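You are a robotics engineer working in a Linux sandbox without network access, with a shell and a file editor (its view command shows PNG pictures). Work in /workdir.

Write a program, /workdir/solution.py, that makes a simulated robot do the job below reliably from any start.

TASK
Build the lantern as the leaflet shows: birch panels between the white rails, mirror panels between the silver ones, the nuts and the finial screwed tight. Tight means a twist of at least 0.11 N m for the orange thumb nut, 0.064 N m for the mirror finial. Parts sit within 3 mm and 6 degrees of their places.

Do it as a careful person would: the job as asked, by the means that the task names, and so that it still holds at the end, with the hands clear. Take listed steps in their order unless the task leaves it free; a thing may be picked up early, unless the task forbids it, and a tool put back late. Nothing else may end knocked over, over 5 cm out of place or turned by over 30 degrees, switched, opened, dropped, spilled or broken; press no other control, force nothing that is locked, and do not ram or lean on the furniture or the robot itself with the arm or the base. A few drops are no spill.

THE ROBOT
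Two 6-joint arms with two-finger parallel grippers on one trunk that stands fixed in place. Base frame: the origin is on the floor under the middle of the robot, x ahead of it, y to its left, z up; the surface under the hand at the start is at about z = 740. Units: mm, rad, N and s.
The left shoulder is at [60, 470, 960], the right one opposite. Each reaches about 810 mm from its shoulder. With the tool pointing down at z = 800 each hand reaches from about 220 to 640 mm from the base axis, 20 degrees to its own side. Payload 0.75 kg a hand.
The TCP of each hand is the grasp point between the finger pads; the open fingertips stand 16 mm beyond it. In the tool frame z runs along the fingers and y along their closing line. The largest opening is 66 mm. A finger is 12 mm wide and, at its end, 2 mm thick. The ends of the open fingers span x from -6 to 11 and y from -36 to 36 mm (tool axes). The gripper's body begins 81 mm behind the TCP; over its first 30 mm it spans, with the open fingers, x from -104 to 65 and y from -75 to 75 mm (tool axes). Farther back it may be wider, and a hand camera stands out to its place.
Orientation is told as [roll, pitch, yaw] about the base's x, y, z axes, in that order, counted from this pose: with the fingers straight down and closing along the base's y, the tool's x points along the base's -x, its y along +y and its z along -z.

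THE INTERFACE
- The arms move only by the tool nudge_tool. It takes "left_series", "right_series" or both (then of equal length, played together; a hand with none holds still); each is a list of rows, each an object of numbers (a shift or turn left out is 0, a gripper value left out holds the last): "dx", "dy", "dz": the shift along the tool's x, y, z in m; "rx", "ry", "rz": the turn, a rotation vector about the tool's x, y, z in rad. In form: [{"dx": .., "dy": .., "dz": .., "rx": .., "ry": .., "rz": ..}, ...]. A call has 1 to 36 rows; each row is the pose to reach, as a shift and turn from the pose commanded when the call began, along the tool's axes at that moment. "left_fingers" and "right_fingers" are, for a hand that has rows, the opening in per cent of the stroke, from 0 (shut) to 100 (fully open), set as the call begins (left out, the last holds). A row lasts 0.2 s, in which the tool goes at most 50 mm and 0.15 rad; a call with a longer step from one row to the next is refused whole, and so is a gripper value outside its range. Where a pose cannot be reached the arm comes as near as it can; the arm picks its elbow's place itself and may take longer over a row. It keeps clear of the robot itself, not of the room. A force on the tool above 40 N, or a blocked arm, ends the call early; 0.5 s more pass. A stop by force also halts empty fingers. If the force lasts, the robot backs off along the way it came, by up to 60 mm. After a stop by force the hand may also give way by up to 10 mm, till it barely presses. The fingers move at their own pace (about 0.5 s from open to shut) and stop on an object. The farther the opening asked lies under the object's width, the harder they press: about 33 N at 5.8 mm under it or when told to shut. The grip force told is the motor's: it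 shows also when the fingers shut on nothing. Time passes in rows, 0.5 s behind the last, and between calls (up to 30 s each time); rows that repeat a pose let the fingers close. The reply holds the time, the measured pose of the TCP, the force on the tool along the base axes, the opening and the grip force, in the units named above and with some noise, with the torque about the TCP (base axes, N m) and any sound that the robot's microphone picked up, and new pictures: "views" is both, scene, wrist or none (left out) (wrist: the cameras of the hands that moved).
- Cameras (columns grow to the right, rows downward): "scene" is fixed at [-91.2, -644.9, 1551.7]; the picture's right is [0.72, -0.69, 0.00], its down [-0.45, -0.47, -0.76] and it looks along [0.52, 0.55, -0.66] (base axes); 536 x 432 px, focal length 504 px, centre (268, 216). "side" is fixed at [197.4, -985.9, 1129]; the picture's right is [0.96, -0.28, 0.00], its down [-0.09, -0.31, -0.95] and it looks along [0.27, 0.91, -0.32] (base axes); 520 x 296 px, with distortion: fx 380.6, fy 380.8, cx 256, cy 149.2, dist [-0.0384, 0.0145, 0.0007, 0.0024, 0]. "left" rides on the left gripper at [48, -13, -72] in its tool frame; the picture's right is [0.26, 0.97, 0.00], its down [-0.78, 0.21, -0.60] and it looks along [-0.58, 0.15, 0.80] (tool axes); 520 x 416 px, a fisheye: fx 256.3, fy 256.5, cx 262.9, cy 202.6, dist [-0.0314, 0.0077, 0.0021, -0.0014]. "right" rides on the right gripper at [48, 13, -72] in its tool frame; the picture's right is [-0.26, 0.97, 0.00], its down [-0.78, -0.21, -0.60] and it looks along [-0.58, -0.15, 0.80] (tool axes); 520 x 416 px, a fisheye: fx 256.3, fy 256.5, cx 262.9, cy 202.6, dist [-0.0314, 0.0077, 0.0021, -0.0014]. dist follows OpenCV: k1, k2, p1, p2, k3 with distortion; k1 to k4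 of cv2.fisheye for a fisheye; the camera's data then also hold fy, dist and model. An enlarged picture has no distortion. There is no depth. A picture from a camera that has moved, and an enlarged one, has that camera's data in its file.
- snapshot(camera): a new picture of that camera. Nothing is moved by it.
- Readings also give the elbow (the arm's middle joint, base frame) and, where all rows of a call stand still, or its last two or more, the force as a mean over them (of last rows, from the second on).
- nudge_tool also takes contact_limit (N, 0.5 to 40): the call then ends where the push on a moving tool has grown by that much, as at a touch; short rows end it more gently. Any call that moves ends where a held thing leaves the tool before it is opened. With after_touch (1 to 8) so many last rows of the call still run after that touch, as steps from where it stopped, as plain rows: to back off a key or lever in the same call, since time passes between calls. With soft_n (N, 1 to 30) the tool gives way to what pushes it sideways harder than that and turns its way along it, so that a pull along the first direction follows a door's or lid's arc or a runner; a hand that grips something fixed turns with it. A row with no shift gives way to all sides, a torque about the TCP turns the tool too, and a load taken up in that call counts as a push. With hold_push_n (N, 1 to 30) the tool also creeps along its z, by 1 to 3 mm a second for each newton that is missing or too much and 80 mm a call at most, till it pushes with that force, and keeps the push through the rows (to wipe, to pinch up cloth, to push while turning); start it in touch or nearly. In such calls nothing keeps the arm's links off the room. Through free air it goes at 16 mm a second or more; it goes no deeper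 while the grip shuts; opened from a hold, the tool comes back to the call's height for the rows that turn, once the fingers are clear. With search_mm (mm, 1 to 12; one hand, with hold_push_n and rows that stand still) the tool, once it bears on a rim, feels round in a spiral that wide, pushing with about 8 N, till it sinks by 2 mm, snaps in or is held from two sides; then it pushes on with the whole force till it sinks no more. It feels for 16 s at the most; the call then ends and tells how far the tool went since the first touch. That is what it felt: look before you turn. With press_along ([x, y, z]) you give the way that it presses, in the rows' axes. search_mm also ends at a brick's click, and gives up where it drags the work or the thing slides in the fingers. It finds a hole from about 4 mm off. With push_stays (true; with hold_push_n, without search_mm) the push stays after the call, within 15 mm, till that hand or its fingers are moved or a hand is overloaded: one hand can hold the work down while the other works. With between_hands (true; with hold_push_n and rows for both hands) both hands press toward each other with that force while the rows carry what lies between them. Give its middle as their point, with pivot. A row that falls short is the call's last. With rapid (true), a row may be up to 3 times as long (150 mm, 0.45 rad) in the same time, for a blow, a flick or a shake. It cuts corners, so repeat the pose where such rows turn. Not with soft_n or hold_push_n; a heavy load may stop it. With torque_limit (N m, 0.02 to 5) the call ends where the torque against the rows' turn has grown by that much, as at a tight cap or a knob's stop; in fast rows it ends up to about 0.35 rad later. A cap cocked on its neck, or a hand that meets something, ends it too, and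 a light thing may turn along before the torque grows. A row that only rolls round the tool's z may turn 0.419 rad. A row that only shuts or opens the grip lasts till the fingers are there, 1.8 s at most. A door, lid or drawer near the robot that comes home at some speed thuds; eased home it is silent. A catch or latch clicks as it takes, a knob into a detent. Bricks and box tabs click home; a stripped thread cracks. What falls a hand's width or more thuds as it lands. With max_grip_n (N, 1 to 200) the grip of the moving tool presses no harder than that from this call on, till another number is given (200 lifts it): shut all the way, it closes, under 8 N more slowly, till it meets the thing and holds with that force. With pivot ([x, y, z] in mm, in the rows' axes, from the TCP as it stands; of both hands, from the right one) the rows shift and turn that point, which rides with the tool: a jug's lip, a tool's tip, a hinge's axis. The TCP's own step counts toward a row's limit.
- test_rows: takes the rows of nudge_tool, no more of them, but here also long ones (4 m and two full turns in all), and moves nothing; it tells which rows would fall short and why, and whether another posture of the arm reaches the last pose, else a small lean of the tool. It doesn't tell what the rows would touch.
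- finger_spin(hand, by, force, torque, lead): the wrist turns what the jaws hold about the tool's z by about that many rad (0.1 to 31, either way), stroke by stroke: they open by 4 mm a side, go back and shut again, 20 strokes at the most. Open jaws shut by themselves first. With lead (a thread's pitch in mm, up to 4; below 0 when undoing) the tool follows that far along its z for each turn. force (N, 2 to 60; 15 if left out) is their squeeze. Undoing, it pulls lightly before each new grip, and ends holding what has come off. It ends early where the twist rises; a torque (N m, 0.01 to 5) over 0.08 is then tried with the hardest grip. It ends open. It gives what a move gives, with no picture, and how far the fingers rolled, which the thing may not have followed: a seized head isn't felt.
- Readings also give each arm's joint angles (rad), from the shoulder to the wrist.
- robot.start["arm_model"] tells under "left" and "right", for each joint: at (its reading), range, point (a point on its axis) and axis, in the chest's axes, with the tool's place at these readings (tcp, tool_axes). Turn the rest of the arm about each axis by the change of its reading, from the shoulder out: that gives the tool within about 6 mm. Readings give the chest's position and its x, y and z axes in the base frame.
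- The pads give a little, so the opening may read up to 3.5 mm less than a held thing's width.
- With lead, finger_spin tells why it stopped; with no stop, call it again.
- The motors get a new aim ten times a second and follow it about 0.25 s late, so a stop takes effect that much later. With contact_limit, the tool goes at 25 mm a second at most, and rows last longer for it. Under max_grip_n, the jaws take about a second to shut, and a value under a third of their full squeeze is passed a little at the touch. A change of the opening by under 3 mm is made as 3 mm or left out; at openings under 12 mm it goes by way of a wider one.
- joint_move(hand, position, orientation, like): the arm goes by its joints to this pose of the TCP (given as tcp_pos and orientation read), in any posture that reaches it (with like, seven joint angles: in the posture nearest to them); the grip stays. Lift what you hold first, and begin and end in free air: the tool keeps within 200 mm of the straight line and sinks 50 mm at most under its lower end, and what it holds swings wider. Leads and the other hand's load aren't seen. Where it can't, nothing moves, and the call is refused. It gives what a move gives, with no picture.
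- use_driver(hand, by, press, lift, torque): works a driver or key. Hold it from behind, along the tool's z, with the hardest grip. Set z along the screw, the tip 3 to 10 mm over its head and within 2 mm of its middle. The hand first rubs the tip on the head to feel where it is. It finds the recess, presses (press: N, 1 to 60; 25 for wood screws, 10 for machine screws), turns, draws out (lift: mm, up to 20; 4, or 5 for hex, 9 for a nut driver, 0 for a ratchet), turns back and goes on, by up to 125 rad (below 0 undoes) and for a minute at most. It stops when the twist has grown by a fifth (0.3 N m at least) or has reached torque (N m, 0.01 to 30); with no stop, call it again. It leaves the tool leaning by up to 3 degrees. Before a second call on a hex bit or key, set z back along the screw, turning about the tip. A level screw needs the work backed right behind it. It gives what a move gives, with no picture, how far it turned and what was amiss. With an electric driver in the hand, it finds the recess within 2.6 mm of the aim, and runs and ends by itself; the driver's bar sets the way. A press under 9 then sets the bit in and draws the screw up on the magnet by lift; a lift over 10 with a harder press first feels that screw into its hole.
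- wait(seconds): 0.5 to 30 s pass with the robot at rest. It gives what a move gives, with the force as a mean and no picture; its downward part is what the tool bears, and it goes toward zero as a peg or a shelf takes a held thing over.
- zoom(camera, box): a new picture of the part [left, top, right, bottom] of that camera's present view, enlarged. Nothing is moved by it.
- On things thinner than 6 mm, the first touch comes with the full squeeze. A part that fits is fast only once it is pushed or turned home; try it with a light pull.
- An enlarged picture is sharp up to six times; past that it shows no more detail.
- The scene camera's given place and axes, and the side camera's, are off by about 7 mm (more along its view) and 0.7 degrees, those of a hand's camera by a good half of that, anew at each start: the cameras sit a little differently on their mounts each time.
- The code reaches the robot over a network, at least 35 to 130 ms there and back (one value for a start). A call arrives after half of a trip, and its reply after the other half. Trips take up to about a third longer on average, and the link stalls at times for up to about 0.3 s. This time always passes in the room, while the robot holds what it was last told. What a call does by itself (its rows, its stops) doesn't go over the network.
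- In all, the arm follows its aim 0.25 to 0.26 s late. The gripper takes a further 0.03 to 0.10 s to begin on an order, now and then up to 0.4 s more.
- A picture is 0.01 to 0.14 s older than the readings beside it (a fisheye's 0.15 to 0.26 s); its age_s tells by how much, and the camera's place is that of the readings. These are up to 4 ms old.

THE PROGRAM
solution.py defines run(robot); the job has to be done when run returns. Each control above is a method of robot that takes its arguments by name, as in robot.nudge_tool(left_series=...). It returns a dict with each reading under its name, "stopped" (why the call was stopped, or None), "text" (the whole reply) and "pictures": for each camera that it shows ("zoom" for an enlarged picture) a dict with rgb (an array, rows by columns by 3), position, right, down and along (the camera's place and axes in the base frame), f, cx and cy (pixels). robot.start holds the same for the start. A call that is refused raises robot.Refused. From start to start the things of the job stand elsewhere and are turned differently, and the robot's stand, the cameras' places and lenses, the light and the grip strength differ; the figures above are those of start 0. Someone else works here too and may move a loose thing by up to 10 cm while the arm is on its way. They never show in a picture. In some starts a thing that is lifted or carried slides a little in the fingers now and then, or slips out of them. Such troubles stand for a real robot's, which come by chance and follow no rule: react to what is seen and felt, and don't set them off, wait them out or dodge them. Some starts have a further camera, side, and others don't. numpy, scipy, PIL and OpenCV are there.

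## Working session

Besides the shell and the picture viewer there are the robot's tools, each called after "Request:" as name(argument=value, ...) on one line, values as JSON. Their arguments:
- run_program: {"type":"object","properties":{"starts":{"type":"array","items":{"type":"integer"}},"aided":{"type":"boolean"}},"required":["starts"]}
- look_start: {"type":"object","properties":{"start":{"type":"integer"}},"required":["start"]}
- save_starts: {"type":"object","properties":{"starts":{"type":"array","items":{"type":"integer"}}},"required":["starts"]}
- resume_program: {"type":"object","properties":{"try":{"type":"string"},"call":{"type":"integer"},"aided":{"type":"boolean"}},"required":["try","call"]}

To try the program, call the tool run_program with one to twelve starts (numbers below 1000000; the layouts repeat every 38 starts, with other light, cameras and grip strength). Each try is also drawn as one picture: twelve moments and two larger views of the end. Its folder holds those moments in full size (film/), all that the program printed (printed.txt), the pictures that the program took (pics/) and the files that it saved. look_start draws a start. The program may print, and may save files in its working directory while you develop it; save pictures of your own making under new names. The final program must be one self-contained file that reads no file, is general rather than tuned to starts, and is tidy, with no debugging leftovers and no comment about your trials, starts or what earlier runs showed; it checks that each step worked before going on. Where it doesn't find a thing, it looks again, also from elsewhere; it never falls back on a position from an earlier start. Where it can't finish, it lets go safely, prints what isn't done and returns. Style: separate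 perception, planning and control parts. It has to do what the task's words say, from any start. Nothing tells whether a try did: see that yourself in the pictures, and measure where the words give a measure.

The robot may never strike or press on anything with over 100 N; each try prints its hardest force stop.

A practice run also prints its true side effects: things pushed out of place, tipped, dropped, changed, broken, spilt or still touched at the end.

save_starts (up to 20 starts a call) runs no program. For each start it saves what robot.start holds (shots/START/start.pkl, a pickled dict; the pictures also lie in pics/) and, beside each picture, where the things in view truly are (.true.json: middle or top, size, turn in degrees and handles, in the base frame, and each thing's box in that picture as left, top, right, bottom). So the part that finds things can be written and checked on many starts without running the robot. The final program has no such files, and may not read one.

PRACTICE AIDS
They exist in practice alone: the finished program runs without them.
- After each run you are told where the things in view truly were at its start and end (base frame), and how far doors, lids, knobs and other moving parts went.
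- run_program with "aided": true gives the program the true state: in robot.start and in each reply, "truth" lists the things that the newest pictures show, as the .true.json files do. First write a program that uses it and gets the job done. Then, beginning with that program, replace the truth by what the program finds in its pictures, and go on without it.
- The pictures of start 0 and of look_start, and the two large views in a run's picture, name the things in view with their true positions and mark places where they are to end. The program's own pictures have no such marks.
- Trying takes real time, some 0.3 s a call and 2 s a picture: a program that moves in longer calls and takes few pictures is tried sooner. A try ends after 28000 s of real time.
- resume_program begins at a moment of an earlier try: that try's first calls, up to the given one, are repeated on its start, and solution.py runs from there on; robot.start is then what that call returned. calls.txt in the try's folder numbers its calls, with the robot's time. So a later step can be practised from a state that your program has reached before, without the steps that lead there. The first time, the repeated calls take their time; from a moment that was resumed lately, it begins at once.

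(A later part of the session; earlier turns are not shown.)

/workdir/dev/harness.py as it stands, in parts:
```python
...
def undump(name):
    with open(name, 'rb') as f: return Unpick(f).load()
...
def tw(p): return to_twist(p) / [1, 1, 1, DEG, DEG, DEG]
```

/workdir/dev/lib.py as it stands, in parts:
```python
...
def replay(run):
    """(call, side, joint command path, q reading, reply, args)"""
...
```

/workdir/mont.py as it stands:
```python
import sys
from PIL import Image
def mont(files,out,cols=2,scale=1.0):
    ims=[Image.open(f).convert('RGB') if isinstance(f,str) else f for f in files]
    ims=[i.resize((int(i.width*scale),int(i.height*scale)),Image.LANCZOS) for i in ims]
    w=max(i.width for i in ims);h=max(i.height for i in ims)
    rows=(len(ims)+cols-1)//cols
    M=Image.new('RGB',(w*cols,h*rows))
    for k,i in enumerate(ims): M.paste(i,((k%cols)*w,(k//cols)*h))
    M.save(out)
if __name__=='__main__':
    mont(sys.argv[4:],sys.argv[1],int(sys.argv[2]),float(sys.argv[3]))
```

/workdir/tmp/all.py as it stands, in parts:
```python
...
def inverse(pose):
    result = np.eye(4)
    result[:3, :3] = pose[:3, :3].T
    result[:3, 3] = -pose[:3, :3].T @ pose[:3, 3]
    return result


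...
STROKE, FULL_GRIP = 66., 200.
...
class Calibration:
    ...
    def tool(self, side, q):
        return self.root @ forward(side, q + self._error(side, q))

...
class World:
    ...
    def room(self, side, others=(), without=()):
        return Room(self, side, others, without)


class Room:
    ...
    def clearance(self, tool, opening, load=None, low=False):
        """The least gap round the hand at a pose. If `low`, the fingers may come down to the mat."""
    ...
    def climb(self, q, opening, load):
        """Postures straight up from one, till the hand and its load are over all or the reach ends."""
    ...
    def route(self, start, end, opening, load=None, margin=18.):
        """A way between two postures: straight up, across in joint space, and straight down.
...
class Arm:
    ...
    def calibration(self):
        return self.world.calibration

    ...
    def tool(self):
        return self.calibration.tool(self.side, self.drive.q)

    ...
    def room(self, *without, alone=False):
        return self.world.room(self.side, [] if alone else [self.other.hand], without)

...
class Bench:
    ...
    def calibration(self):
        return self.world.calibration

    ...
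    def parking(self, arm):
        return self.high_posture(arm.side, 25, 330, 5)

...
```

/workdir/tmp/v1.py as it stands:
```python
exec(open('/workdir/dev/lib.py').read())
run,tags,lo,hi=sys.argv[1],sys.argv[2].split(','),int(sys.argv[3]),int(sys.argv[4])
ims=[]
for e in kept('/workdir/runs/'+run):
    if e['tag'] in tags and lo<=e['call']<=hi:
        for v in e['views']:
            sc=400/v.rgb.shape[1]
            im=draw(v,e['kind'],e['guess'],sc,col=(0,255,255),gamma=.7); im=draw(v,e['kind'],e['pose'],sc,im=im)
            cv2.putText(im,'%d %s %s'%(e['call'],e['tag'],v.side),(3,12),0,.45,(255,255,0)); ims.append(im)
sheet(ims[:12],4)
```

View /workdir/tmp/a.png

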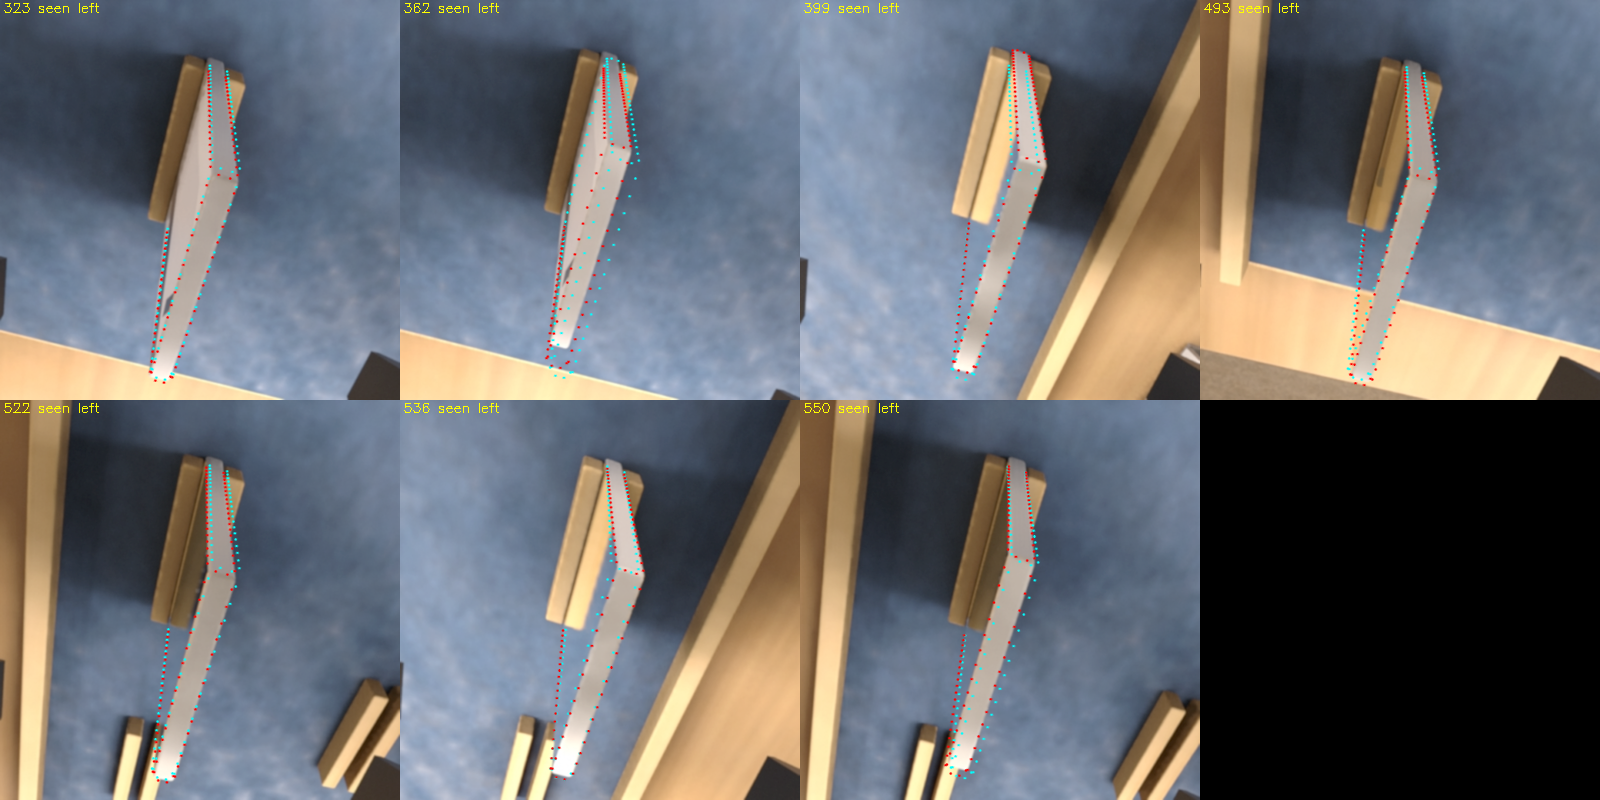

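```bash
cd /workdir && F='aim|travel|found|cand|anchor|watch|lower|stroke|back|CHECKP'; grep -vE "$F" runs/018_start52/log.txt | awk '$1>=330 && $1<=535' | cut -c1-200; echo; grep -vE "$F" runs/018_start119/log.txt | awk '$1>=60 && $1<=90' | cut -c1-200
```

```text
 334  533.6 placed birch panel 0.72 240 [ 1.61 -0.24 -0.72  0.03 -0.36  0.26] [0.38 0.43 0.44]
 334  533.6 PLAN birch panel right 2.80 30.00 True [ 28.2  -48.84  15.8 ] 0.00
 337  544.0 seen birch panel 0.86 0.68 121 [0.75 0.29 0.43 0.13 0.17 0.44]
 342  549.8 gripped 3.80 [-0.89  0.89 -2.02  0.21  0.06 -0.29] 33.00
 348  563.2 held birch panel 0.73 150 [ 0.83  0.78 -1.84] [ 0.74 -0.34  0.87] [0.18 0.55 0.25]
 351  567.8 PECK birch panel (0, 0) [-0.44 -0.16 -2.34] [ 0.55 -0.46  0.24]
 358  574.8 placed birch panel 0.73 94 [ 0.24  0.04  0.33 -0.2   0.1   0.16] [0.42 0.67 0.16]
 358  574.8 PLAN birch panel left 1.16 20.00 False [-65.91 117.82   0.  ] 0.00
 360  584.7 seen birch panel 0.74 0.54 94 [-0.76  0.47 -0.49  0.05  0.03 -0.01]
 366  592.1 gripped 3.80 [ 0.61 -1.24  0.18 -1.06 -0.78  0.14] 32.90
 372  605.4 held birch panel 0.69 172 [ 0.1   0.12 -1.27] [-0.41 -0.07 -0.19] [0.43 0.55 0.55]
 377  610.3 held birch panel 0.78 179 [ 1.26  0.22 -5.04] [-0.44  0.94  0.03] [0.45 0.51 0.53]
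 384  616.8 placed birch panel 0.71 241 [ 2.13  0.05 -1.09 -0.08 -0.61  0.11] [0.44 0.45 0.44]
 384  616.8 PLAN birch panel right 0.59 10.00 True [-56.4   0.   15.8] 0.00
 387  626.6 seen birch panel 0.88 0.39 121 [ 0.8   1.07 -0.04 -0.17 -0.57  0.3 ]
 392  632.5 gripped 3.80 [ 0.34 -0.   -1.04  0.21 -0.01 -0.23] 33.10
 398  642.4 held birch panel 0.93 80 [ 0.39 -0.32 -0.12] [0.1  0.06 0.17] [0.18 0.51 1.31]
 403  648.2 PECK birch panel (0, 0) [-1.83  1.13 -4.63] [-0.47 -0.86  0.05]
 410  654.9 placed birch panel 0.97 59 [-0.68  0.05  0.25  0.02  0.4  -0.03] [0.41 0.92 1.04]
 410  654.9 PLAN birch panel left 4.16 55.00 False [-65.94 117.8    0.  ] 0.00
 412  679.2 seen birch panel 0.94 0.92 106 [ 1.17  0.15 -0.26 -0.06 -0.13 -0.06]
 423  690.5 gripped 0.00 [-3.05 -9.41 -6.62 -5.68  3.81 -9.05] 25.80
 424  691.7 TROUBLE the fingers missed the birch panel
 437  710.9 missing {}
 437  710.9 PLAN birch panel left 4.16 55.00 False [-65.57 118.01   0.  ] 0.00
 439  741.2 seen birch panel 0.94 0.92 106 [ 1.22 -0.27  0.09 -0.26 -0.16 -0.06]
 444  752.0 gripped 48.10 [ 6.32  2.56  3.77 -1.08  0.23  0.88] 33.40
 445  754.2 TROUBLE the birch panel slipped out of the fingers
 457  770.0 still mirror panel 0.23 188
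 457  770.0 still mirror panel 0.28 94
 457  770.0 still mirror panel 0.23 94
 457  770.0 missing {}
 457  770.0 PLAN birch panel left 4.18 55.00 False [-96.12 101.05   0.  ] 0.00
 459  803.3 seen birch panel 1.00 1.00 19 [ 0.01  0.42 -0.   -0.01 -0.    0.  ]
 459  803.3 TROUBLE the birch panel isn't where it was
 471  819.2 still mirror panel 0.13 94
 471  819.2 missing {}
 471  819.2 PLAN birch panel left 4.18 55.00 False [-96.09 101.08   0.  ] 0.00
 473  851.8 seen birch panel 0.74 0.46 73 [ 0.71 -0.95  0.94 -0.28 -0.04 -0.01]
 485  868.6 gripped 50.90 [-1.15  5.61  0.83 -7.11 -0.69  4.3 ] 33.50
 486  869.6 TROUBLE the fingers missed the birch panel
 498  885.6 missing {}
 498  885.6 PLAN birch panel left 4.31 55.00 False [-96.07 101.1    0.  ] 0.00
 500  920.2 seen birch panel 0.95 0.89 37 [ 1.67  0.16  1.41 -0.57  0.89  2.27]
 505  930.8 gripped 50.80 [-0.21  2.19 -0.92 -1.64  0.06  0.69] 33.10
 506  931.8 TROUBLE the fingers missed the birch panel
 518  948.4 missing {}
 518  948.4 PLAN birch panel left 4.33 55.00 False [-96.05 101.11   0.  ] 0.00
 520  983.0 seen birch panel 0.73 0.46 83 [ 1.31 -1.64  1.29 -0.53 -0.12  0.01]
 532  999.5 gripped 50.80 [-0.14  2.69  0.08 -2.72 -0.71  1.17] 32.80
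 533 1000.5 TROUBLE the fingers missed the birch panel

  63   96.4 missing {}
  70  135.1 gripped 42.60 [-1.94  0.36 -0.8  -0.09  0.53 -0.31] 23.90
  84  153.6 TROUBLE no free way for the right arm
  88  160.2 TROUBLE no free way for the right arm
```

```bash
cd /workdir && python3 tmp/v1.py 018_start52 seen,held,placed 385 475; cat src/k_control.py
```

```text
# ======================================================================
# Control: the arms
# ======================================================================

class Link:
    """Passes calls on to the robot and keeps the newest readings."""

    def __init__(self, robot):
        self.robot, self.reply = robot, robot.start

    def call(self, name, **arguments):
        try:
            reply = getattr(self.robot, name)(**arguments)
        except self.robot.Refused as refusal:
            raise Trouble("the robot refused %s: %s" % (name, refusal))
        if "left_tcp_pos" in reply:
            self.reply = reply
        return reply

    def pose(self, side):
        roll, pitch, yaw = self.reply[side + "_orientation"]
        return shift(*self.reply[side + "_tcp_pos"]) @ turn_z(yaw) @ turn_y(pitch) @ turn_x(roll) @ TOOL_DOWN

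    def joints(self, side):
        """The joints' readings, refined by the reading of the tool's pose."""
        q = np.delete(self.reply[side + "_joint angles"], 2)
        weights = 1 / np.r_[[0.17] * 3, [0.8e-3] * 3]
        slopes = jacobian(side, q) * weights[:, None]
        miss = to_twist(inverse(forward(side, q)) @ self.pose(side)) * weights
        return q + np.linalg.solve(slopes.T @ slopes + np.eye(6) / 0.6e-3 ** 2, slopes.T @ miss)


class Play:
    """How far each joint rests from its command: it sags, and friction holds it back.

    `bearing` is 1 or -1 for a joint that is being dragged one way or the other.
    """

    SAG = np.array([0, 3.0, 2.2, 6., 6., 6.]) * 1e-3
    FRICTION = np.array([1.5, 3., 6., 4., 4., 5.]) * 1e-3
    FRICTION_UNDER_LOAD = np.array([0, 1.7, 0, 0, 0, 0]) * 1e-3
    TAKE_UP = 1.2e-3

    def __init__(self, side):
        self.side, self.bearing = side, np.zeros(6)

    def lag(self, q):
        torques = weight_torques(self.side, q)
        return self.SAG * torques - self.bearing * (self.FRICTION + self.FRICTION_UNDER_LOAD * np.abs(torques))

    def command(self, previous, q):
        """The command that takes the joints on from one posture to the next."""
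        self.bearing = np.clip(self.bearing + (q - previous) / self.TAKE_UP, -1, 1)
        return q - self.lag(q)


class Drive:
    """Moves one arm so that its joints' readings follow a path.

    The robot takes steps from its last command, so that command is kept count of. After a stop it
    is only guessed, and the drive isn't `sure` till it is restarted.
    """

    ROW_TIME, ROW_STEP, SPIN = 0.2, np.array([49, 0.147]), 0.68

    def __init__(self, link, side):
        self.link, self.side, self.play = link, side, Play(side)
        self.goal = self.command = self.q
        self.sure = False

    @property
    def q(self):
        return self.link.joints(self.side)

    @property
    def opening(self):
        return self.link.reply[self.side + "_gripper_width"]

    def _rest_at(self, q):
        self.play.bearing[:] = 0
        self.goal, self.command = q, q - self.play.lag(q)

    def restart(self, q):
        """Commands a posture outright. For free air."""
        self._rest_at(q)
        aim = forward(self.side, self.command)
        r = aim @ TOOL_DOWN
        orientation = [np.arctan2(r[2, 1], r[2, 2]), -np.arcsin(r[2, 0]), np.arctan2(r[1, 0], r[0, 0])]
        reply = self.link.call("joint_move", hand=self.side, position=aim[:3, 3].tolist(),
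                               orientation=[float(angle) for angle in orientation], like=np.insert(q, 2, 0).tolist())
        self.sure = not reply["stopped"]

    def timed(self, path, speed, spin):
        """One posture a row along a path, gently gaining and losing speed."""
        path = np.array([self.goal] + list(path))
        path = np.vstack([path[:1]] + [np.linspace(a, b, 2 + int(np.abs(b - a).max() / 0.08))[1:]
                                       for a, b in zip(path, path[1:])])
        tools = [forward(self.side, q) for q in path]
        steps = np.c_[[gap(a, b) for a, b in zip(tools, tools[1:])], np.abs(np.diff(path, axis=0)).max(1)]
        limits = np.array([speed, spin, 1.6 * spin]) * self.ROW_TIME
        rows = np.r_[0, np.cumsum((steps / limits).max(1) + 1e-9)]
        for count in itertools.count(max(1, int(rows[-1]))):
            middles = np.arange(count) + 0.5
            paces = np.minimum(1, np.minimum(middles / 1.5, (count - middles) / 2))
            if paces.sum() >= rows[-1]:
                marks = np.cumsum(paces) / paces.sum() * rows[-1]
                return list(np.array([np.interp(marks, rows, column) for column in path.T]).T)

    def _nudge(self, twists, opening=None, **options):
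        rows = [dict(zip(("dx", "dy", "dz", "rx", "ry", "rz"), (twist / [1e3, 1e3, 1e3, 1, 1, 1]).tolist()))
                for twist in twists]
        if opening is not None:
            options[self.side + "_fingers"] = float(np.clip(100 * opening / STROKE, 0, 100))
        reply = self.link.call("nudge_tool", **{self.side + "_series": rows}, **options)
        if reply["stopped"]:
            self._rest_at(self.q)
            self.sure = False
        return reply

    def send(self, postures, **options):
        """Plays one posture a row. Returns the last reply; after a stop the rest is left out."""
        commands = [self.play.command(*pair) for pair in zip([self.goal, *postures], postures)]
        self.goal = postures[-1]
        return self._command(commands, **options)

    def _command(self, commands, **options):
        aims, self.command = [forward(self.side, self.command)], commands[-1]
        for command in commands:
            aim = forward(self.side, command)
            parts = int(max(np.array(gap(aims[-1], aim)) / self.ROW_STEP) / (3 if options.get("rapid") else 1)) + 1
            aims += [blend(aims[-1], aim, part / parts) for part in range(1, parts + 1)]
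        while True:
            twists = [to_twist(inverse(aims[0]) @ aim) for aim in aims[1:37]]
            twists = list(itertools.takewhile(lambda twist: np.linalg.norm(twist[3:]) < 2.9, twists))
            reply, aims = self._nudge(twists, **options), aims[len(twists):]
            if reply["stopped"] or len(aims) == 1:
                return reply

    def follow(self, path, speed=220., spin=None, wait=0, rest=0, **options):
        """Follows a path of postures. It may wait for some rows before that, and rest for some after."""
        spin = spin or min(self.SPIN, speed / 90)
        if spin > self.SPIN:
            options["rapid"] = True
        postures = self.timed(path, speed, spin)
        return self.send([self.goal] * wait + postures + postures[-1:] * rest, **options)

    def work_fingers(self, opening, **options):
        return self._nudge([np.zeros(6)], opening, **options)

    def trim(self, step, rows=1):
        """Turns some joints by a small step from where they are, and lets the others rest.

        A joint that has stuck harder than expected gets its step on top of its last command.
        """
        self.goal, self.play.bearing = self.q + step, np.sign(step)
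        expected, further = self.goal - self.play.lag(self.goal), self.command + step
        end = np.where(step * (further - expected) > 0, further, expected)
        start = np.where(step == 0, end, self.command + np.sign(step) * np.maximum(abs(end - self.command) - abs(step), 0))
        return self._command(list(np.linspace(start, end, rows + 1)[1:]))

    def relax(self):
        """Takes any push off, by commanding the posture that the arm is in."""
        self.play.bearing[:] = 0
        self.goal = self.q
        return self.send([self.goal])
```

View /workdir/tmp/a.png

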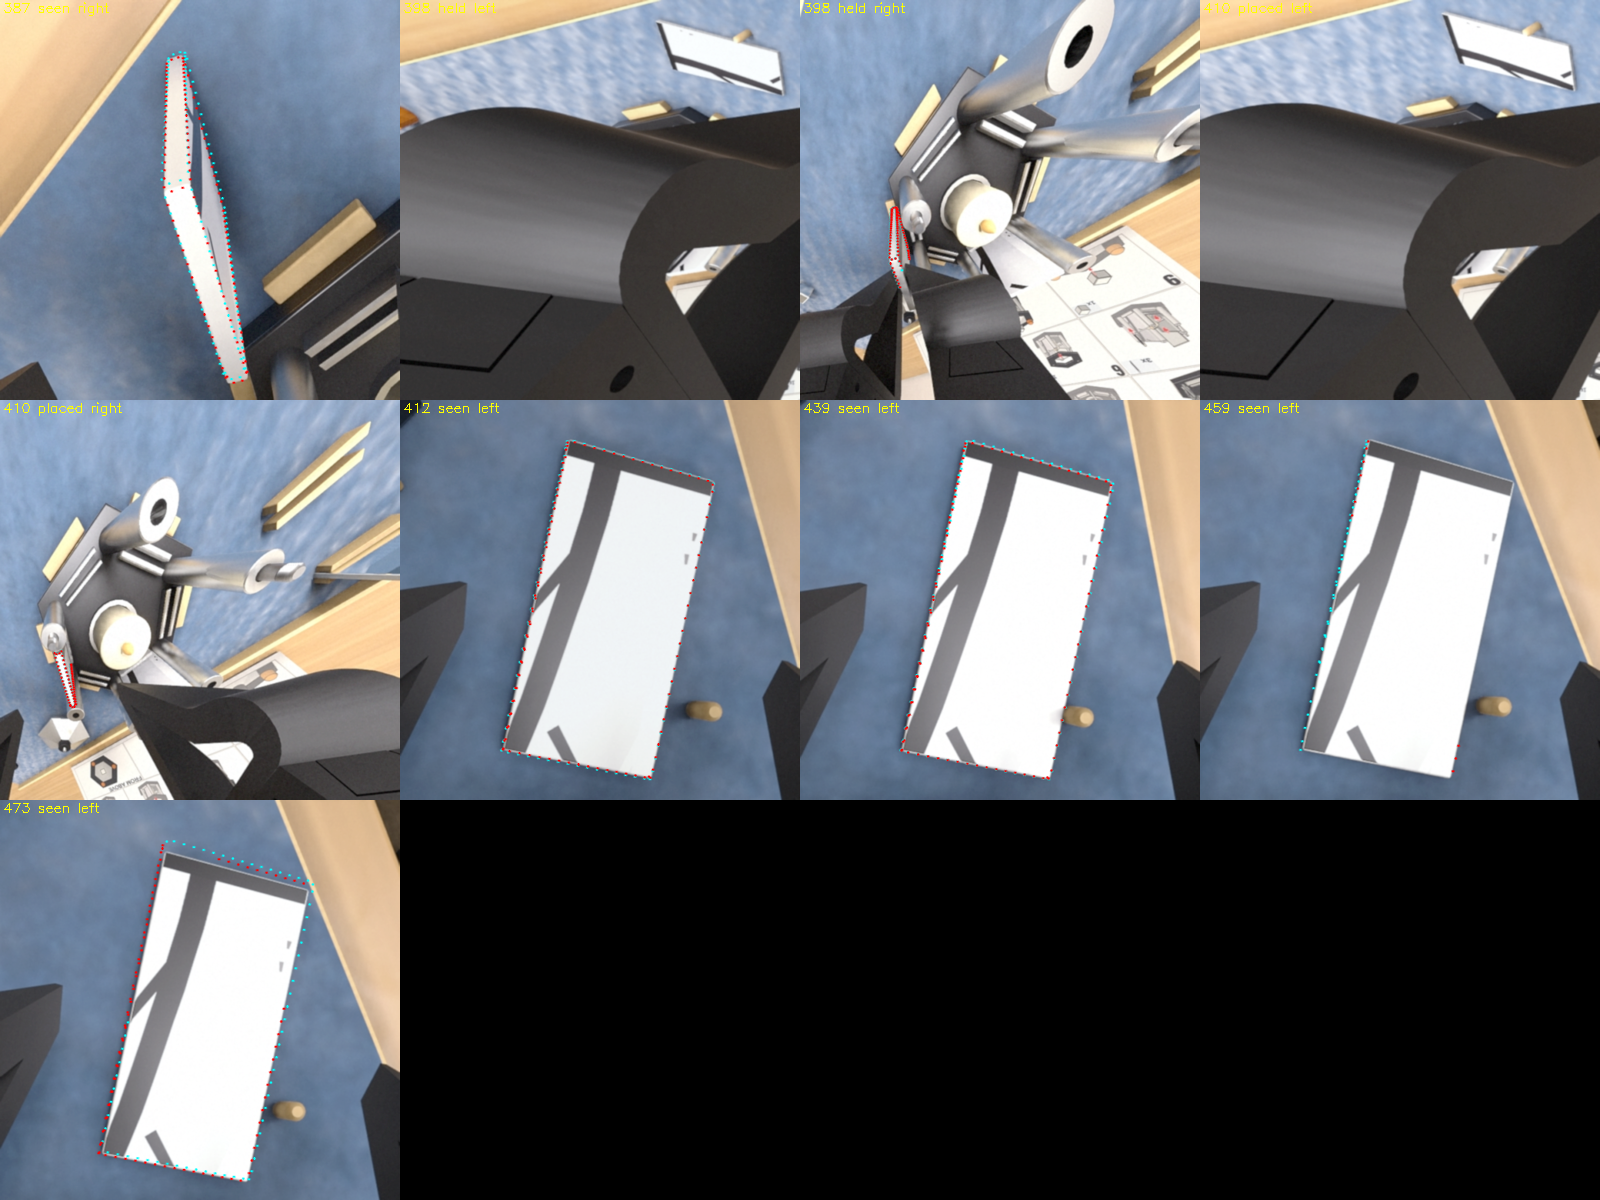

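```bash
cd /workdir && awk '$1>=404 && $1<=447' runs/018_start52/log.txt | grep -vE "cand|found|anchor" | cut -c1-170; echo; awk '$1>=64 && $1<=88' runs/018_start119/log.txt | grep -vE "cand |found|anchor" | cut -c1-200; ls runs/018_start52/film runs/018_start119/*.pkl
```

```text
 404  649.5 lower 12.80 [0.34 0.47 0.58] [0.04 0.15 0.17] [7.0, 6.9, -0.3]
 410  654.9 placed birch panel 0.97 59 [-0.68  0.05  0.25  0.02  0.4  -0.03] [0.41 0.92 1.04]
 410  654.9 CHECKPOINT birch panel cpu 91.58 wall 1903.57
 410  654.9 PLAN birch panel left 4.16 55.00 False [-65.94 117.8    0.  ] 0.00
 411  679.2 travel left 10 9.47 True
 412  679.2 seen birch panel 0.94 0.92 106 [ 1.17  0.15 -0.26 -0.06 -0.13 -0.06]
 414  682.2 aim left [-0.59  0.   -6.29] 21.17
 415  683.0 aim left [-0.46  0.   -5.99] 19.81
 416  683.8 aim left [-0.18  0.   -5.55] 18.50
 417  684.7 aim left [ 0.23  0.   -5.34] 16.93
 418  685.5 aim left [ 0.57  0.   -5.21] 16.00
 419  686.3 aim left [ 0.48  0.   -4.82] 14.24
 420  687.1 aim left [ 0.65  0.   -4.62] 13.30
 421  687.9 aim left [-0.56  0.   -0.84] 12.81
 423  690.5 gripped 0.00 [-3.05 -9.41 -6.62 -5.68  3.81 -9.05] 25.80
 424  691.7 TROUBLE the fingers missed the birch panel
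 429  700.3 travel right 3 2.95 True
 430  704.7 travel left 3 8.57 True
 432  706.9 travel left 3 6.29 True
 434  708.8 travel left 3 21.02 True
 436  710.9 travel left 3 5.37 True
 437  710.9 missing {}
 437  710.9 CHECKPOINT birch panel cpu 123.24 wall 2112.40
 437  710.9 PLAN birch panel left 4.16 55.00 False [-65.57 118.01   0.  ] 0.00
 438  741.2 travel left 10 5.70 True
 439  741.2 seen birch panel 0.94 0.92 106 [ 1.22 -0.27  0.09 -0.26 -0.16 -0.06]
 441  744.2 aim left [-0.09  0.   -4.01] 12.50
 442  745.0 aim left [ 0.36  0.   -0.2 ] 11.44
 444  752.0 gripped 48.10 [ 6.32  2.56  3.77 -1.08  0.23  0.88] 33.40
 445  754.2 TROUBLE the birch panel slipped out of the fingers

  64  128.7 travel right 7 13.08 True
  65  128.7 seen candle 0.95 0.91 84 [ 1.02 -0.33 -0.27  0.06 -0.14 -1.19]
  67  131.6 aim right [ 1.84  0.   -2.86] 11.01
  68  132.4 aim right [-0.53  0.    0.74] 10.34
  70  135.1 gripped 42.60 [-1.94  0.36 -0.8  -0.09  0.53 -0.31] 23.90
  72  140.2 travel right 17 16.44 True
  72  140.2 watch 2.54 False
  73  143.9 travel left 7 7.59 True
  76  144.9 held candle 0.82 131 [-0.62  0.45 -1.48] [ 0.13 -0.51  0.05] [0.37 0.38 0.46]
  77  147.5 lower 11.62 [-2.85  0.2   9.48] [-0.17  0.37  0.03] [-1.9, -3.3, 1.4]
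  78  148.9 lower -3.00 [ 0.17 -0.1   0.11] [-0.08 -0.13  0.14] [1.0, -0.6, 8.9]
  84  153.6 placed candle 0.86 169 [ 0.27  0.01 -0.01 -0.   -0.09 -0.16] [0.37 0.4  0.45]
  84  153.6 CHECKPOINT candle cpu 37.46 wall 461.00
  84  153.6 PLAN candle left 3.22 20.00 True [ 0.   0.  15.8] 0.00
  84  153.6 TROUBLE no free way for the right arm
  88  160.2 CHECKPOINT candle cpu 38.20 wall 475.37
  88  160.2 PLAN candle left 3.22 20.00 True [ 0.   0.  15.8] 0.00
  88  160.2 TROUBLE no free way for the right arm
runs/018_start119/calls.pkl
runs/018_start119/cp0000.pkl
runs/018_start119/cp0063.pkl
runs/018_start119/cp0084.pkl
runs/018_start119/cp0088.pkl
runs/018_start119/cp0092.pkl
runs/018_start119/cp0096.pkl
runs/018_start119/cp0100.pkl
runs/018_start119/cp0104.pkl
runs/018_start119/cp0108.pkl
runs/018_start119/cp0112.pkl
runs/018_start119/keep.pkl

runs/018_start52/film:
00_0s.png
01_41s.png
02_69s.png
03_140s.png
04_194s.png
05_269s.png
06_332s.png
07_466s.png
08_654s.png
09_920s.png
10_1051s.png
11_1179s.png
```

```bash
cd /workdir && F='aim|travel|found|cand |anchor|watch|stroke|back|CHECKP'; grep -vE "$F" runs/018_start52/log.txt | awk '$1>=275 && $1<=334' | cut -c1-170; echo; grep -vE "$F|lower" runs/018_start47/log.txt | awk '$1>=618 && $1<=680' | cut -c1-170; echo;  grep -vE "$F|lower" runs/018_start132/log.txt | awk '$1>=622 && $1<=660' | cut -c1-170; echo; grep -vE "$F" runs/018_start117/log.txt | awk '$1>=396 && $1<=492' | cut -c1-170
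```

```text
 278  431.6 placed post 0.77 222 [ 0.04  0.61 -0.28  0.17 -0.26  0.  ] [0.16 0.13 0.13]
 278  431.6 PLAN birch panel left 3.35 10.00 False [ -5.13 151.98   0.  ] 0.00
 280  442.4 seen birch panel 0.85 0.82 95 [-0.38 -0.16 -0.29  0.16  0.25  0.96]
 288  450.9 gripped 3.80 [-0.59  1.18 -2.    0.67 -0.02  0.58] 33.40
 294  461.1 held birch panel 0.71 174 [ 0.41  0.18 -1.95] [-0.04  0.25 -0.24] [0.43 0.45 0.52]
 295  463.6 lower 15.07 [ 0.76 -0.7  14.1 ] [0.1  0.27 0.1 ] [1.3, -2.2, 3.0]
 296  465.2 lower -3.00 [ 0.45 -0.99 -1.05] [ 0.14  0.22 -0.02] [-0.3, 0.7, 7.4]
 302  470.1 placed birch panel 0.18 240 [ 0.56 -1.39  8.99 -0.37 -1.17 -0.29] [0.46 0.55 0.53]
 310  479.0 missing {}
 310  479.0 PLAN birch panel left 3.32 20.00 False [-66.17 117.67   0.  ] 0.00
 312  501.7 seen birch panel 0.76 0.49 95 [-0.17 -0.15 -0.41  0.08  0.24  0.99]
 319  509.5 gripped 4.00 [-1.54  1.57 -0.61  0.37  0.28  0.26] 33.10
 326  524.5 held birch panel 0.77 178 [ 0.13  0.87 -1.01] [ 0.1   0.15 -0.31] [0.41 0.44 0.47]
 327  526.9 lower 14.89 [-0.48 -0.07 15.72] [-0.05  0.16 -0.32] [0.4, -2.3, 2.3]
 328  528.5 lower -3.00 [-0.67  0.02 -0.93] [-0.13  0.08 -0.06] [-0.9, 0.6, 5.0]
 334  533.6 placed birch panel 0.72 240 [ 1.61 -0.24 -0.72  0.03 -0.36  0.26] [0.38 0.43 0.44]
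 334  533.6 PLAN birch panel right 2.80 30.00 True [ 28.2  -48.84  15.8 ] 0.00

 622 1051.5 PECK mirror panel (0, 0) [ 1.96  1.91 -5.4 ] [-1.23 -1.09 -0.48]
 629 1057.7 placed mirror panel 0.63 165 [ 0.17 -0.27 -0.22  0.11 -0.33 -0.32] [0.35 0.14 0.09]
 629 1057.7 PLAN frame right 0.56 10.00 True [  0.    0.  110.6] 0.00
 631 1064.6 seen frame 0.82 0.67 240 [-0.07  0.38 -0.33  0.35 -0.19  0.09]
 636 1070.7 gripped 33.80 [-0.35  0.32 -1.03  0.49  0.11  0.35] 24.00
 639 1080.0 TEXT nudge_tool stopped in row 15 (right hand): the held thing left the tool; the commanded pose is now the measured one heard: thud | stopped in row 15 (righ
 639 1080.0 TROUBLE the frame slipped out of the fingers
 645 1083.4 placed frame 0.43 130 [ 3.19 -1.07 14.27  0.97  4.66  0.58] [0.41 0.29 0.73]
 654 1093.5 missing {}
 654 1093.5 PLAN frame right 0.97 20.00 True [  0.    0.  110.6] 0.00
 656 1103.1 seen frame 0.74 0.67 219 [ 0.77  1.    0.37 -0.21 -0.76  0.06]
 662 1110.5 gripped 33.80 [ 0.45 -1.55  0.06 -0.62 -0.24 -0.53] 23.90
 668 1125.4 held frame 0.67 396 [ 0.08 -0.52 -0.16] [ 1.2   1.02 -0.75] [0.11 0.14 0.11]
 674 1133.5 PECK frame (0, 0) [-0.48 -0.36 -3.91] [ 1.14 -0.21  0.02]

 628 1105.8 placed mirror panel 0.70 159 [ 0.32  0.58 -0.05  0.08 -0.12 -0.46] [0.34 0.14 0.08]
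 628 1105.8 PLAN frame right 1.00 30.00 True [  0.    0.  110.6] 0.00
 630 1113.1 seen frame 0.94 0.92 232 [ 0.07  9.76  2.68  0.07  0.32 -0.1 ]
 630 1113.1 TROUBLE the frame has moved
 634 1118.6 PLAN frame right 1.00 30.00 True [  0.    0.  110.6] 0.00
 636 1120.6 seen frame 0.84 0.71 245 [-1.58 18.89  0.98 -0.07 -0.46 -1.29]
 636 1120.6 TROUBLE the frame has moved
 640 1126.4 PLAN frame right 1.00 30.00 True [  0.    0.  110.6] 0.00
 642 1128.4 seen frame 0.96 0.94 227 [ 0.3   1.04 -0.73 -0.04  0.24  0.12]
 648 1136.3 gripped 33.70 [-0.35  0.25 -1.51  0.98 -0.09  0.11] 29.70
 655 1152.6 held frame 0.77 387 [ 0.25  0.03 -0.7 ] [0.03 1.08 0.61] [0.11 0.08 0.12]

 397  592.2 placed birch panel 0.89 115 [ 0.88  0.02 -0.33 -0.28 -0.79  0.55] [0.41 0.61 0.17]
 397  592.2 PLAN mirror panel left 0.81 10.00 True [-28.2  -48.84  15.8 ] 0.00
 399  597.9 seen mirror panel 0.87 0.69 103 [ 0.35  1.58 -0.46 -0.17 -0.06 -0.9 ]
 404  604.3 gripped 3.90 [-0.61  1.75 -0.97  0.4   0.14 -0.06] 20.50
 410  617.5 held mirror panel 0.76 70 [3.77 0.77 0.51] [-2.61 -1.47  1.13] [0.37 1.11 1.45]
 415  623.4 PECK mirror panel (0, 0) [-0.17 -2.06  4.66] [ 0.43 -0.32  0.02]
 418  624.9 held mirror panel 0.74 46 [-1.43 -0.56  0.22] [ 0.64  0.53 -0.71] [0.26 1.5  1.38]
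 422  629.7 PECK mirror panel (0, 0) [-1.   -1.95  4.34] [ 0.61  0.56 -0.31]
 425  631.3 held mirror panel 0.73 44 [0.65 0.93 0.76] [-0.25 -0.85 -0.02] [0.29 1.67 1.4 ]
 434  640.1 PECK mirror panel (1, 0) [-0.83 -1.33  5.1 ] [-0.01 -1.39 -0.04]
 437  641.6 held mirror panel 0.95 37 [-1.24 -0.95 -0.03] [ 0.12  0.84 -0.53] [0.26 1.81 1.33]
 444  648.1 PECK mirror panel (-1, 0) [-1.41 -2.85  4.74] [-0.44  0.17 -0.03]
 447  649.7 held mirror panel 0.77 35 [1.6  1.39 0.55] [-0.45 -1.31  0.24] [0.3  2.14 1.36]
 457  659.2 PECK mirror panel (0, 1) [-2.12 -2.21  5.47] [ 0.1  -0.49 -0.65]
 460  660.8 held mirror panel 0.85 40 [-0.75 -1.4   0.15] [-0.15  0.88 -0.4 ] [0.24 1.72 1.34]
 466  666.7 PECK mirror panel (0, -1) [-0.74 -3.86  5.04] [-0.79  0.51 -0.44]
 469  668.3 held mirror panel 0.78 41 [0.94 0.27 0.64] [-0.58 -0.5   0.19] [0.27 1.74 1.38]
 470  669.7 TROUBLE the mirror panel doesn't go into its place
 479  683.6 held mirror panel 0.68 176 [-2.54 -1.17 -4.17] [1.71 1.95 0.21] [0.24 0.15 0.12]
 484  689.5 PECK mirror panel (0, 0) [ 0.69  1.19 -5.43] [ 0.27 -1.1   0.31]
 485  690.7 lower 12.80 [ 0.06 -1.04 -0.56] [-0.1   0.05  0.18] [8.8, -9.7, -0.7]
 491  695.5 placed mirror panel 0.76 180 [ 0.25 -0.15  0.1   0.32 -1.85  0.93] [0.34 0.14 0.1 ]
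 491  695.5 PLAN mirror panel left 0.35 10.00 True [56.4  0.  15.8] 0.00
```

```bash
cd /workdir && cat > tmp/q1.py <<'EOF'
exec(open('dev/lib.py').read())
b=undump('runs/018_start119/cp0088.pkl')
b.link.robot=None
for s,a in b.arms.items(): print(s,a.tool[:3,3],a.drive.goal,a.drive.opening)
r=b.arms['right']; room=r.room()
print('clear',room.clearance(r.tool,STROKE),room.clearance(b.calibration.tool('right',b.parking(r)),STROKE), r.room(alone=True).clearance(r.tool,STROKE))
for q in room.climb(r.drive.goal,STROKE,None): print(q,room.clearance(b.calibration.tool('right',q),STROKE))
for f in np.linspace(0,1,11):
    q=r.drive.goal+(b.parking(r)-r.drive.goal)*f; print(f,b.calibration.tool('right',q)[:3,3],room.clearance(b.calibration.tool('right',q),STROKE))
l=b.arms['left']; print(l.room().route(l.drive.goal,b.parking(l),STROKE) is not None)
EOF
python3 tmp/q1.py; grep -n "class Solids" -A48 src/a_geometry.py
```

```text
left [-31.57 192.   164.13] [ 0.72  0.18  2.03  0.95  0.46 -1.32] 66.1
right [-95.45  99.31 162.07] [0.92 0.75 0.92 0.07 1.28 0.17] 66.1
clear 12.687326602499695 30.0 30.0
[0.92 0.75 0.92 0.07 1.28 0.17] 12.991803893462162
0.0 [-95.22  98.54 161.46] 12.991803893462162
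0.1 [-117.89   72.29  179.67] 25.475797803575006
0.2 [-143.53   48.43  196.35] 30.0
0.30000000000000004 [-171.78   27.22  211.35] 30.0
0.4 [-202.28    8.89  224.52] 30.0
0.5 [-234.62   -6.38  235.74] 30.0
0.6000000000000001 [-268.4   -18.47  244.91] 30.0
0.7000000000000001 [-303.18  -27.31  251.93] 30.0
0.8 [-338.54  -32.88  256.73] 30.0
0.9 [-374.04  -35.21  259.25] 30.0
1.0 [-409.27  -34.4   259.45] 30.0
True
132:class Solids:
133-    """A set of convex bodies, each given by its corners and kept as its planes."""
134-
135-    def __init__(self, planes, points):
136-        self.planes, self.points = planes, points
137-
138-    @classmethod
139-    def of(cls, hulls):
140-        return cls.join([cls(np.unique(ConvexHull(h).equations.round(4), axis=0)[None], h) for h in hulls])
141-
142-    @classmethod
143-    def join(cls, sets):
144-        slots = np.arange(max(s.planes.shape[1] for s in sets))
145-        return cls(np.concatenate([s.planes[:, slots % s.planes.shape[1]] for s in sets]),
146-                   np.vstack([s.points for s in sets]))
147-
148-    def at(self, pose):
149-        return Solids(self.planes @ inverse(pose), apply(pose, self.points))
150-
151-    def grown(self, margin):
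152-        return Solids(self.planes - [0, 0, 0, margin], self.points)
153-
154-    def distance(self, points):
155-        """A lower bound of each point's distance from the nearest body."""
156-        heights = self.planes.reshape(-1, 4) @ np.c_[points, np.ones(len(points))].T
157-        return heights.reshape(*self.planes.shape[:2], -1).max(1).min(0)
158-
159-    def hide(self, eye, points):
160-        """Which of the points lie behind a body, seen from the eye."""
161-        start = (self.planes @ np.r_[eye, 1.]).astype(np.float32)[..., None]
162-        rate = (self.planes[..., :3] @ (points - eye).T).astype(np.float32)
163-        cross = -start / np.where(np.abs(rate) < 1e-6, 1e-6, rate)
164-        enter = np.where(rate <= -1e-6, cross, 0).max(1)
165-        leave = np.where(rate > -1e-6, cross, 1).min(1)
166-        return ((enter < np.minimum(leave, 1)) & (enter > 0)).any(0)
```

```bash
cd /workdir && cat > tmp/s1.py <<'EOF'
import re,glob,sys,numpy as np
for d in sorted(glob.glob('runs/%s_start*'%sys.argv[1])):
    out=[];n=0;blind=[];w=''
    for l in open(d+'/log.txt'):
        if ' watch ' in l: w=l.split('watch')[1].strip()
        m=re.match(r'\s*(\d+)\s+\S+ held (.*?) ([\d.]+) (\d+) \[(.*?)\] \[(.*?)\] \[(.*?)\]',l)
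        if m:
            n+=1; t,r,s=(np.array(m[k].split(),float) for k in (5,6,7))
            if np.linalg.norm(t)>4.5 or np.abs(r).max()>3: out.append('%s:%s%s%s'%(m[1],m[2][:6],t.round(0),r.round(0)))
            if s.max()>0.8: blind.append('%s:%s(%s,%.1f,w=%s)'%(m[1],m[2][:6],m[4],s.max(),w))
    print(d[5:],n,'slides',*out); print('    blind',*blind[:7])
EOF
python3 tmp/s1.py 018; grep -h "left the tool" runs/01[3-8]*/log.txt | cut -c1-100; grep -l "left the tool" runs/01[3-8]*/log.txt
cat > tmp/q2.py <<'EOF'
exec(open('dev/lib.py').read())
b=undump('runs/018_start52/cp0278.pkl'); c=b.calibration
for n,s,Q,q,r,a in replay('runs/018_start52'):
    if 294<=n<=300 or 327<=n<=332: print(n,s,len(Q),c.tool(s,q)[:3,3],tw(inverse(c.tool(s,Q[-1]))@c.tool(s,q)),r[s+'_gripper_width'],r[s+'_force'],r['t'])
EOF
python3 tmp/q2.py
```

```text
018_start117 21 slides 238:post[ 5. 14.  4.][ 1. 11.  0.] 375:birch [ -2.   0. -12.][-1. -1.  0.] 479:mirror[-3. -1. -4.][2. 2. 0.]
    blind 410:mirror(70,1.4,w=2.20 False) 418:mirror(46,1.5,w=2.20 False) 425:mirror(44,1.7,w=2.20 False) 437:mirror(37,1.8,w=2.20 False) 447:mirror(35,2.1,w=2.20 False) 460:mirror(40,1.7,w=2.20 False) 469:mirror(41,1.7,w=2.20 False)
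018_start119 1 slides
    blind
018_start127 21 slides 593:nut[1. 1. 0.][ 1. -3.  0.] 608:nut[ 1.  1. -0.][ 0. -3.  0.]
    blind
018_start132 31 slides 153:post[ 3. -3. -1.][-0. -3.  0.] 208:post[-1.  3. -7.][-0.  1. -0.] 323:birch [5. 4. 0.][-1. -0.  1.] 918:nut[-1. -2.  1.][1. 3. 0.]
    blind
018_start382 13 slides
    blind
018_start384 7 slides
    blind
018_start386 0 slides
    blind
018_start390 6 slides
    blind
018_start47 28 slides 172:post[2. 6. 0.][ 0.  5. -0.] 270:post[3. 4. 0.][1. 4. 0.] 437:birch [  0.   3. -13.][ 3. -0. -0.] 545:mirror[  0.   2. -12.][-2.  0. -0.] 606:mirror[ -0.   0. -11.][-1.  0.  0.]
    blind
018_start52 13 slides 204:post[ 0.  1. -5.][ 0.  2. -0.] 377:birch [ 1.  0. -5.][-0.  1.  0.]
    blind 398:birch (80,1.3,w=0.96 False)
 745  894.9 TEXT nudge_tool stopped in row 15 (right hand): the held thing left the tool; the comman
 556  669.3 TEXT nudge_tool stopped in row 1 (left hand): the held thing left the tool; the commande
 138  336.7 TEXT nudge_tool stopped in row 19 (right hand): the held thing left the tool; the comman
 639 1080.0 TEXT nudge_tool stopped in row 15 (right hand): the held thing left the tool; the comman
runs/013_start47/log.txt
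runs/013_start52/log.txt
runs/015_start38/log.txt
runs/018_start47/log.txt
295 left 6 [ -4.79 150.81 105.36] [ 2.56  0.85  5.03 -0.48  0.66  0.15] 3.8 [1.3, -2.2, 3.0] 463.6
296 left 5 [ -5.04 150.58  90.22] [ 1.87  0.65  2.17 -0.42  0.62  0.26] 3.8 [-0.3, 0.7, 7.4] 465.2
297 left 1 [ -4.61 151.13  90.72] [ 7.69  3.07 13.22 -1.01  1.77  0.12] 3.8 [-0.8, 1.2, 0.0] 466.1
298 left 1 [ -4.91 149.98  91.2 ] [ 6.46  2.76 12.99 -0.96  1.35  0.13] 14.8 [0.0, -1.1, -1.4] 467.1
299 left 7 [ -4.81 150.38 135.36] [ 9.54  4.12 23.96 -1.69  2.31  0.1 ] 14.8 [-0.8, -1.7, -4.5] 469.1
300 left 1 [ -5.09 150.4  136.14] [ 9.39  3.82 23.2  -1.63  2.26  0.09] 65.9 [1.3, -3.1, -3.3] 470.1
327 left 6 [-66.74 118.55 105.91] [ 3.92 -0.25  3.79 -0.34  0.87  0.64] 3.8 [0.4, -2.3, 2.3] 526.9
328 left 5 [-66.82 118.5   89.25] [ 3.52 -0.23  2.59 -0.37  0.95  0.37] 3.8 [-0.9, 0.6, 5.0] 528.5
329 left 1 [-67.29 118.78  89.48] [10.57  2.74 14.84 -0.83  1.65  0.29] 3.8 [-3.1, 5.7, -1.1] 529.3
330 left 1 [-67.35 118.91  89.49] [10.69  2.67 14.78 -0.83  1.68  0.28] 14.8 [1.6, -2.1, -1.0] 530.3
331 left 7 [-66.33 119.34 133.46] [16.    4.88 26.75 -1.92  2.53  0.48] 14.8 [0.8, -0.1, -4.5] 532.4
332 left 1 [-67.65 119.6  134.46] [15.88  3.54 25.77 -1.52  2.64  0.68] 66.1 [0.3, -0.7, -4.7] 533.6
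```

```bash
cd /workdir && awk '$1>=636 && $1<=656' runs/018_start47/log.txt | grep -vE "anchor" | cut -c1-260; grep -B12 -A3 "left the tool" runs/013_start52/log.txt | grep -vE "anchor" | cut -c1-160 | tail -12; for s in 47 52 132 117 127; do grep -E "PLAN .* panel .* False" runs/018_start$s/log.txt | wc -l; done; python3 tmp/v1.py 018_start47 seen,placed 631 660
```

```text
 636 1070.7 gripped 33.80 [-0.35  0.32 -1.03  0.49  0.11  0.35] 24.00
 638 1075.9 travel left 4 4.14 True
 639 1080.0 TEXT nudge_tool stopped in row 15 (right hand): the held thing left the tool; the commanded pose is now the measured one heard: thud | stopped in row 15 (right hand): the held thing left the tool; the commanded pose is now the measured one
 639 1080.0 TROUBLE the frame slipped out of the fingers
 645 1083.4 placed frame 0.43 130 [ 3.19 -1.07 14.27  0.97  4.66  0.58] [0.41 0.29 0.73]
 646 1085.9 travel right 1 3.87 False
 649 1088.8 travel right 3 3.78 True
 651 1091.0 travel right 3 4.79 True
 653 1093.5 travel right 3 5.40 True
 654 1093.5 cand frame 7.00 1.00 0.34 0.84 0.81 [-125.78 -128.94   14.77]
 654 1093.5 cand frame 15.00 1.00 0.40 0.84 0.80 [-125.77 -128.89   14.99]
 654 1093.5 found frame 1.14 [-125.77 -128.89   14.99] 0.99 1 -2.04
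 654 1093.5 found frame 1.09 [-125.78 -128.94   14.77] 0.99 0 -3.46
 654 1093.5 missing {}
 654 1093.5 CHECKPOINT frame cpu 507.36 wall 3421.66
 654 1093.5 PLAN frame right 0.97 20.00 True [  0.    0.  110.6] 0.00
 655 1103.1 travel right 9 4.17 True
 656 1103.1 seen frame 0.74 0.67 219 [ 0.77  1.    0.37 -0.21 -0.76  0.06]
 544  659.8 aim left [ 2.49  0.   -0.04] 10.36
 545  660.6 aim left [ 2.31  0.   -0.06] 10.40
 547  663.0 PECK birch panel (1, 0) [ 1.84 -4.93 10.74] [ 0.42  0.84 -0.08]
 552  664.6 held birch panel 2 0.33 96 [-0.54 -3.37  0.56] [ 1.12 -0.7  -1.09] [0.31 0.48 0.26]
 553  664.6 held birch panel 1 0.49 53 [-3.95  4.05  0.45] [-1.92 -2.6   0.16] [0.2  1.79 0.43]
 553  664.6 held birch panel 1 0.54 41 [-3.34 -5.5  -6.82] [ 1.75 -2.85 -0.93] [0.21 1.66 0.61]
 554  667.0 aim left [13.09  0.   -3.41] 7.61
 555  667.8 aim left [-6.47  0.   -1.82] 8.46
 556  669.3 TEXT nudge_tool stopped in row 1 (left hand): the held thing left the tool; the commanded pose is now the measured one stopped in row 1 (left hand):
 556  669.3 TROUBLE the birch panel slipped out of the fingers
 561  676.5 travel left 3 13.89 False
 563  680.2 travel right 3 22.18 True
2
12
5
0
1
```

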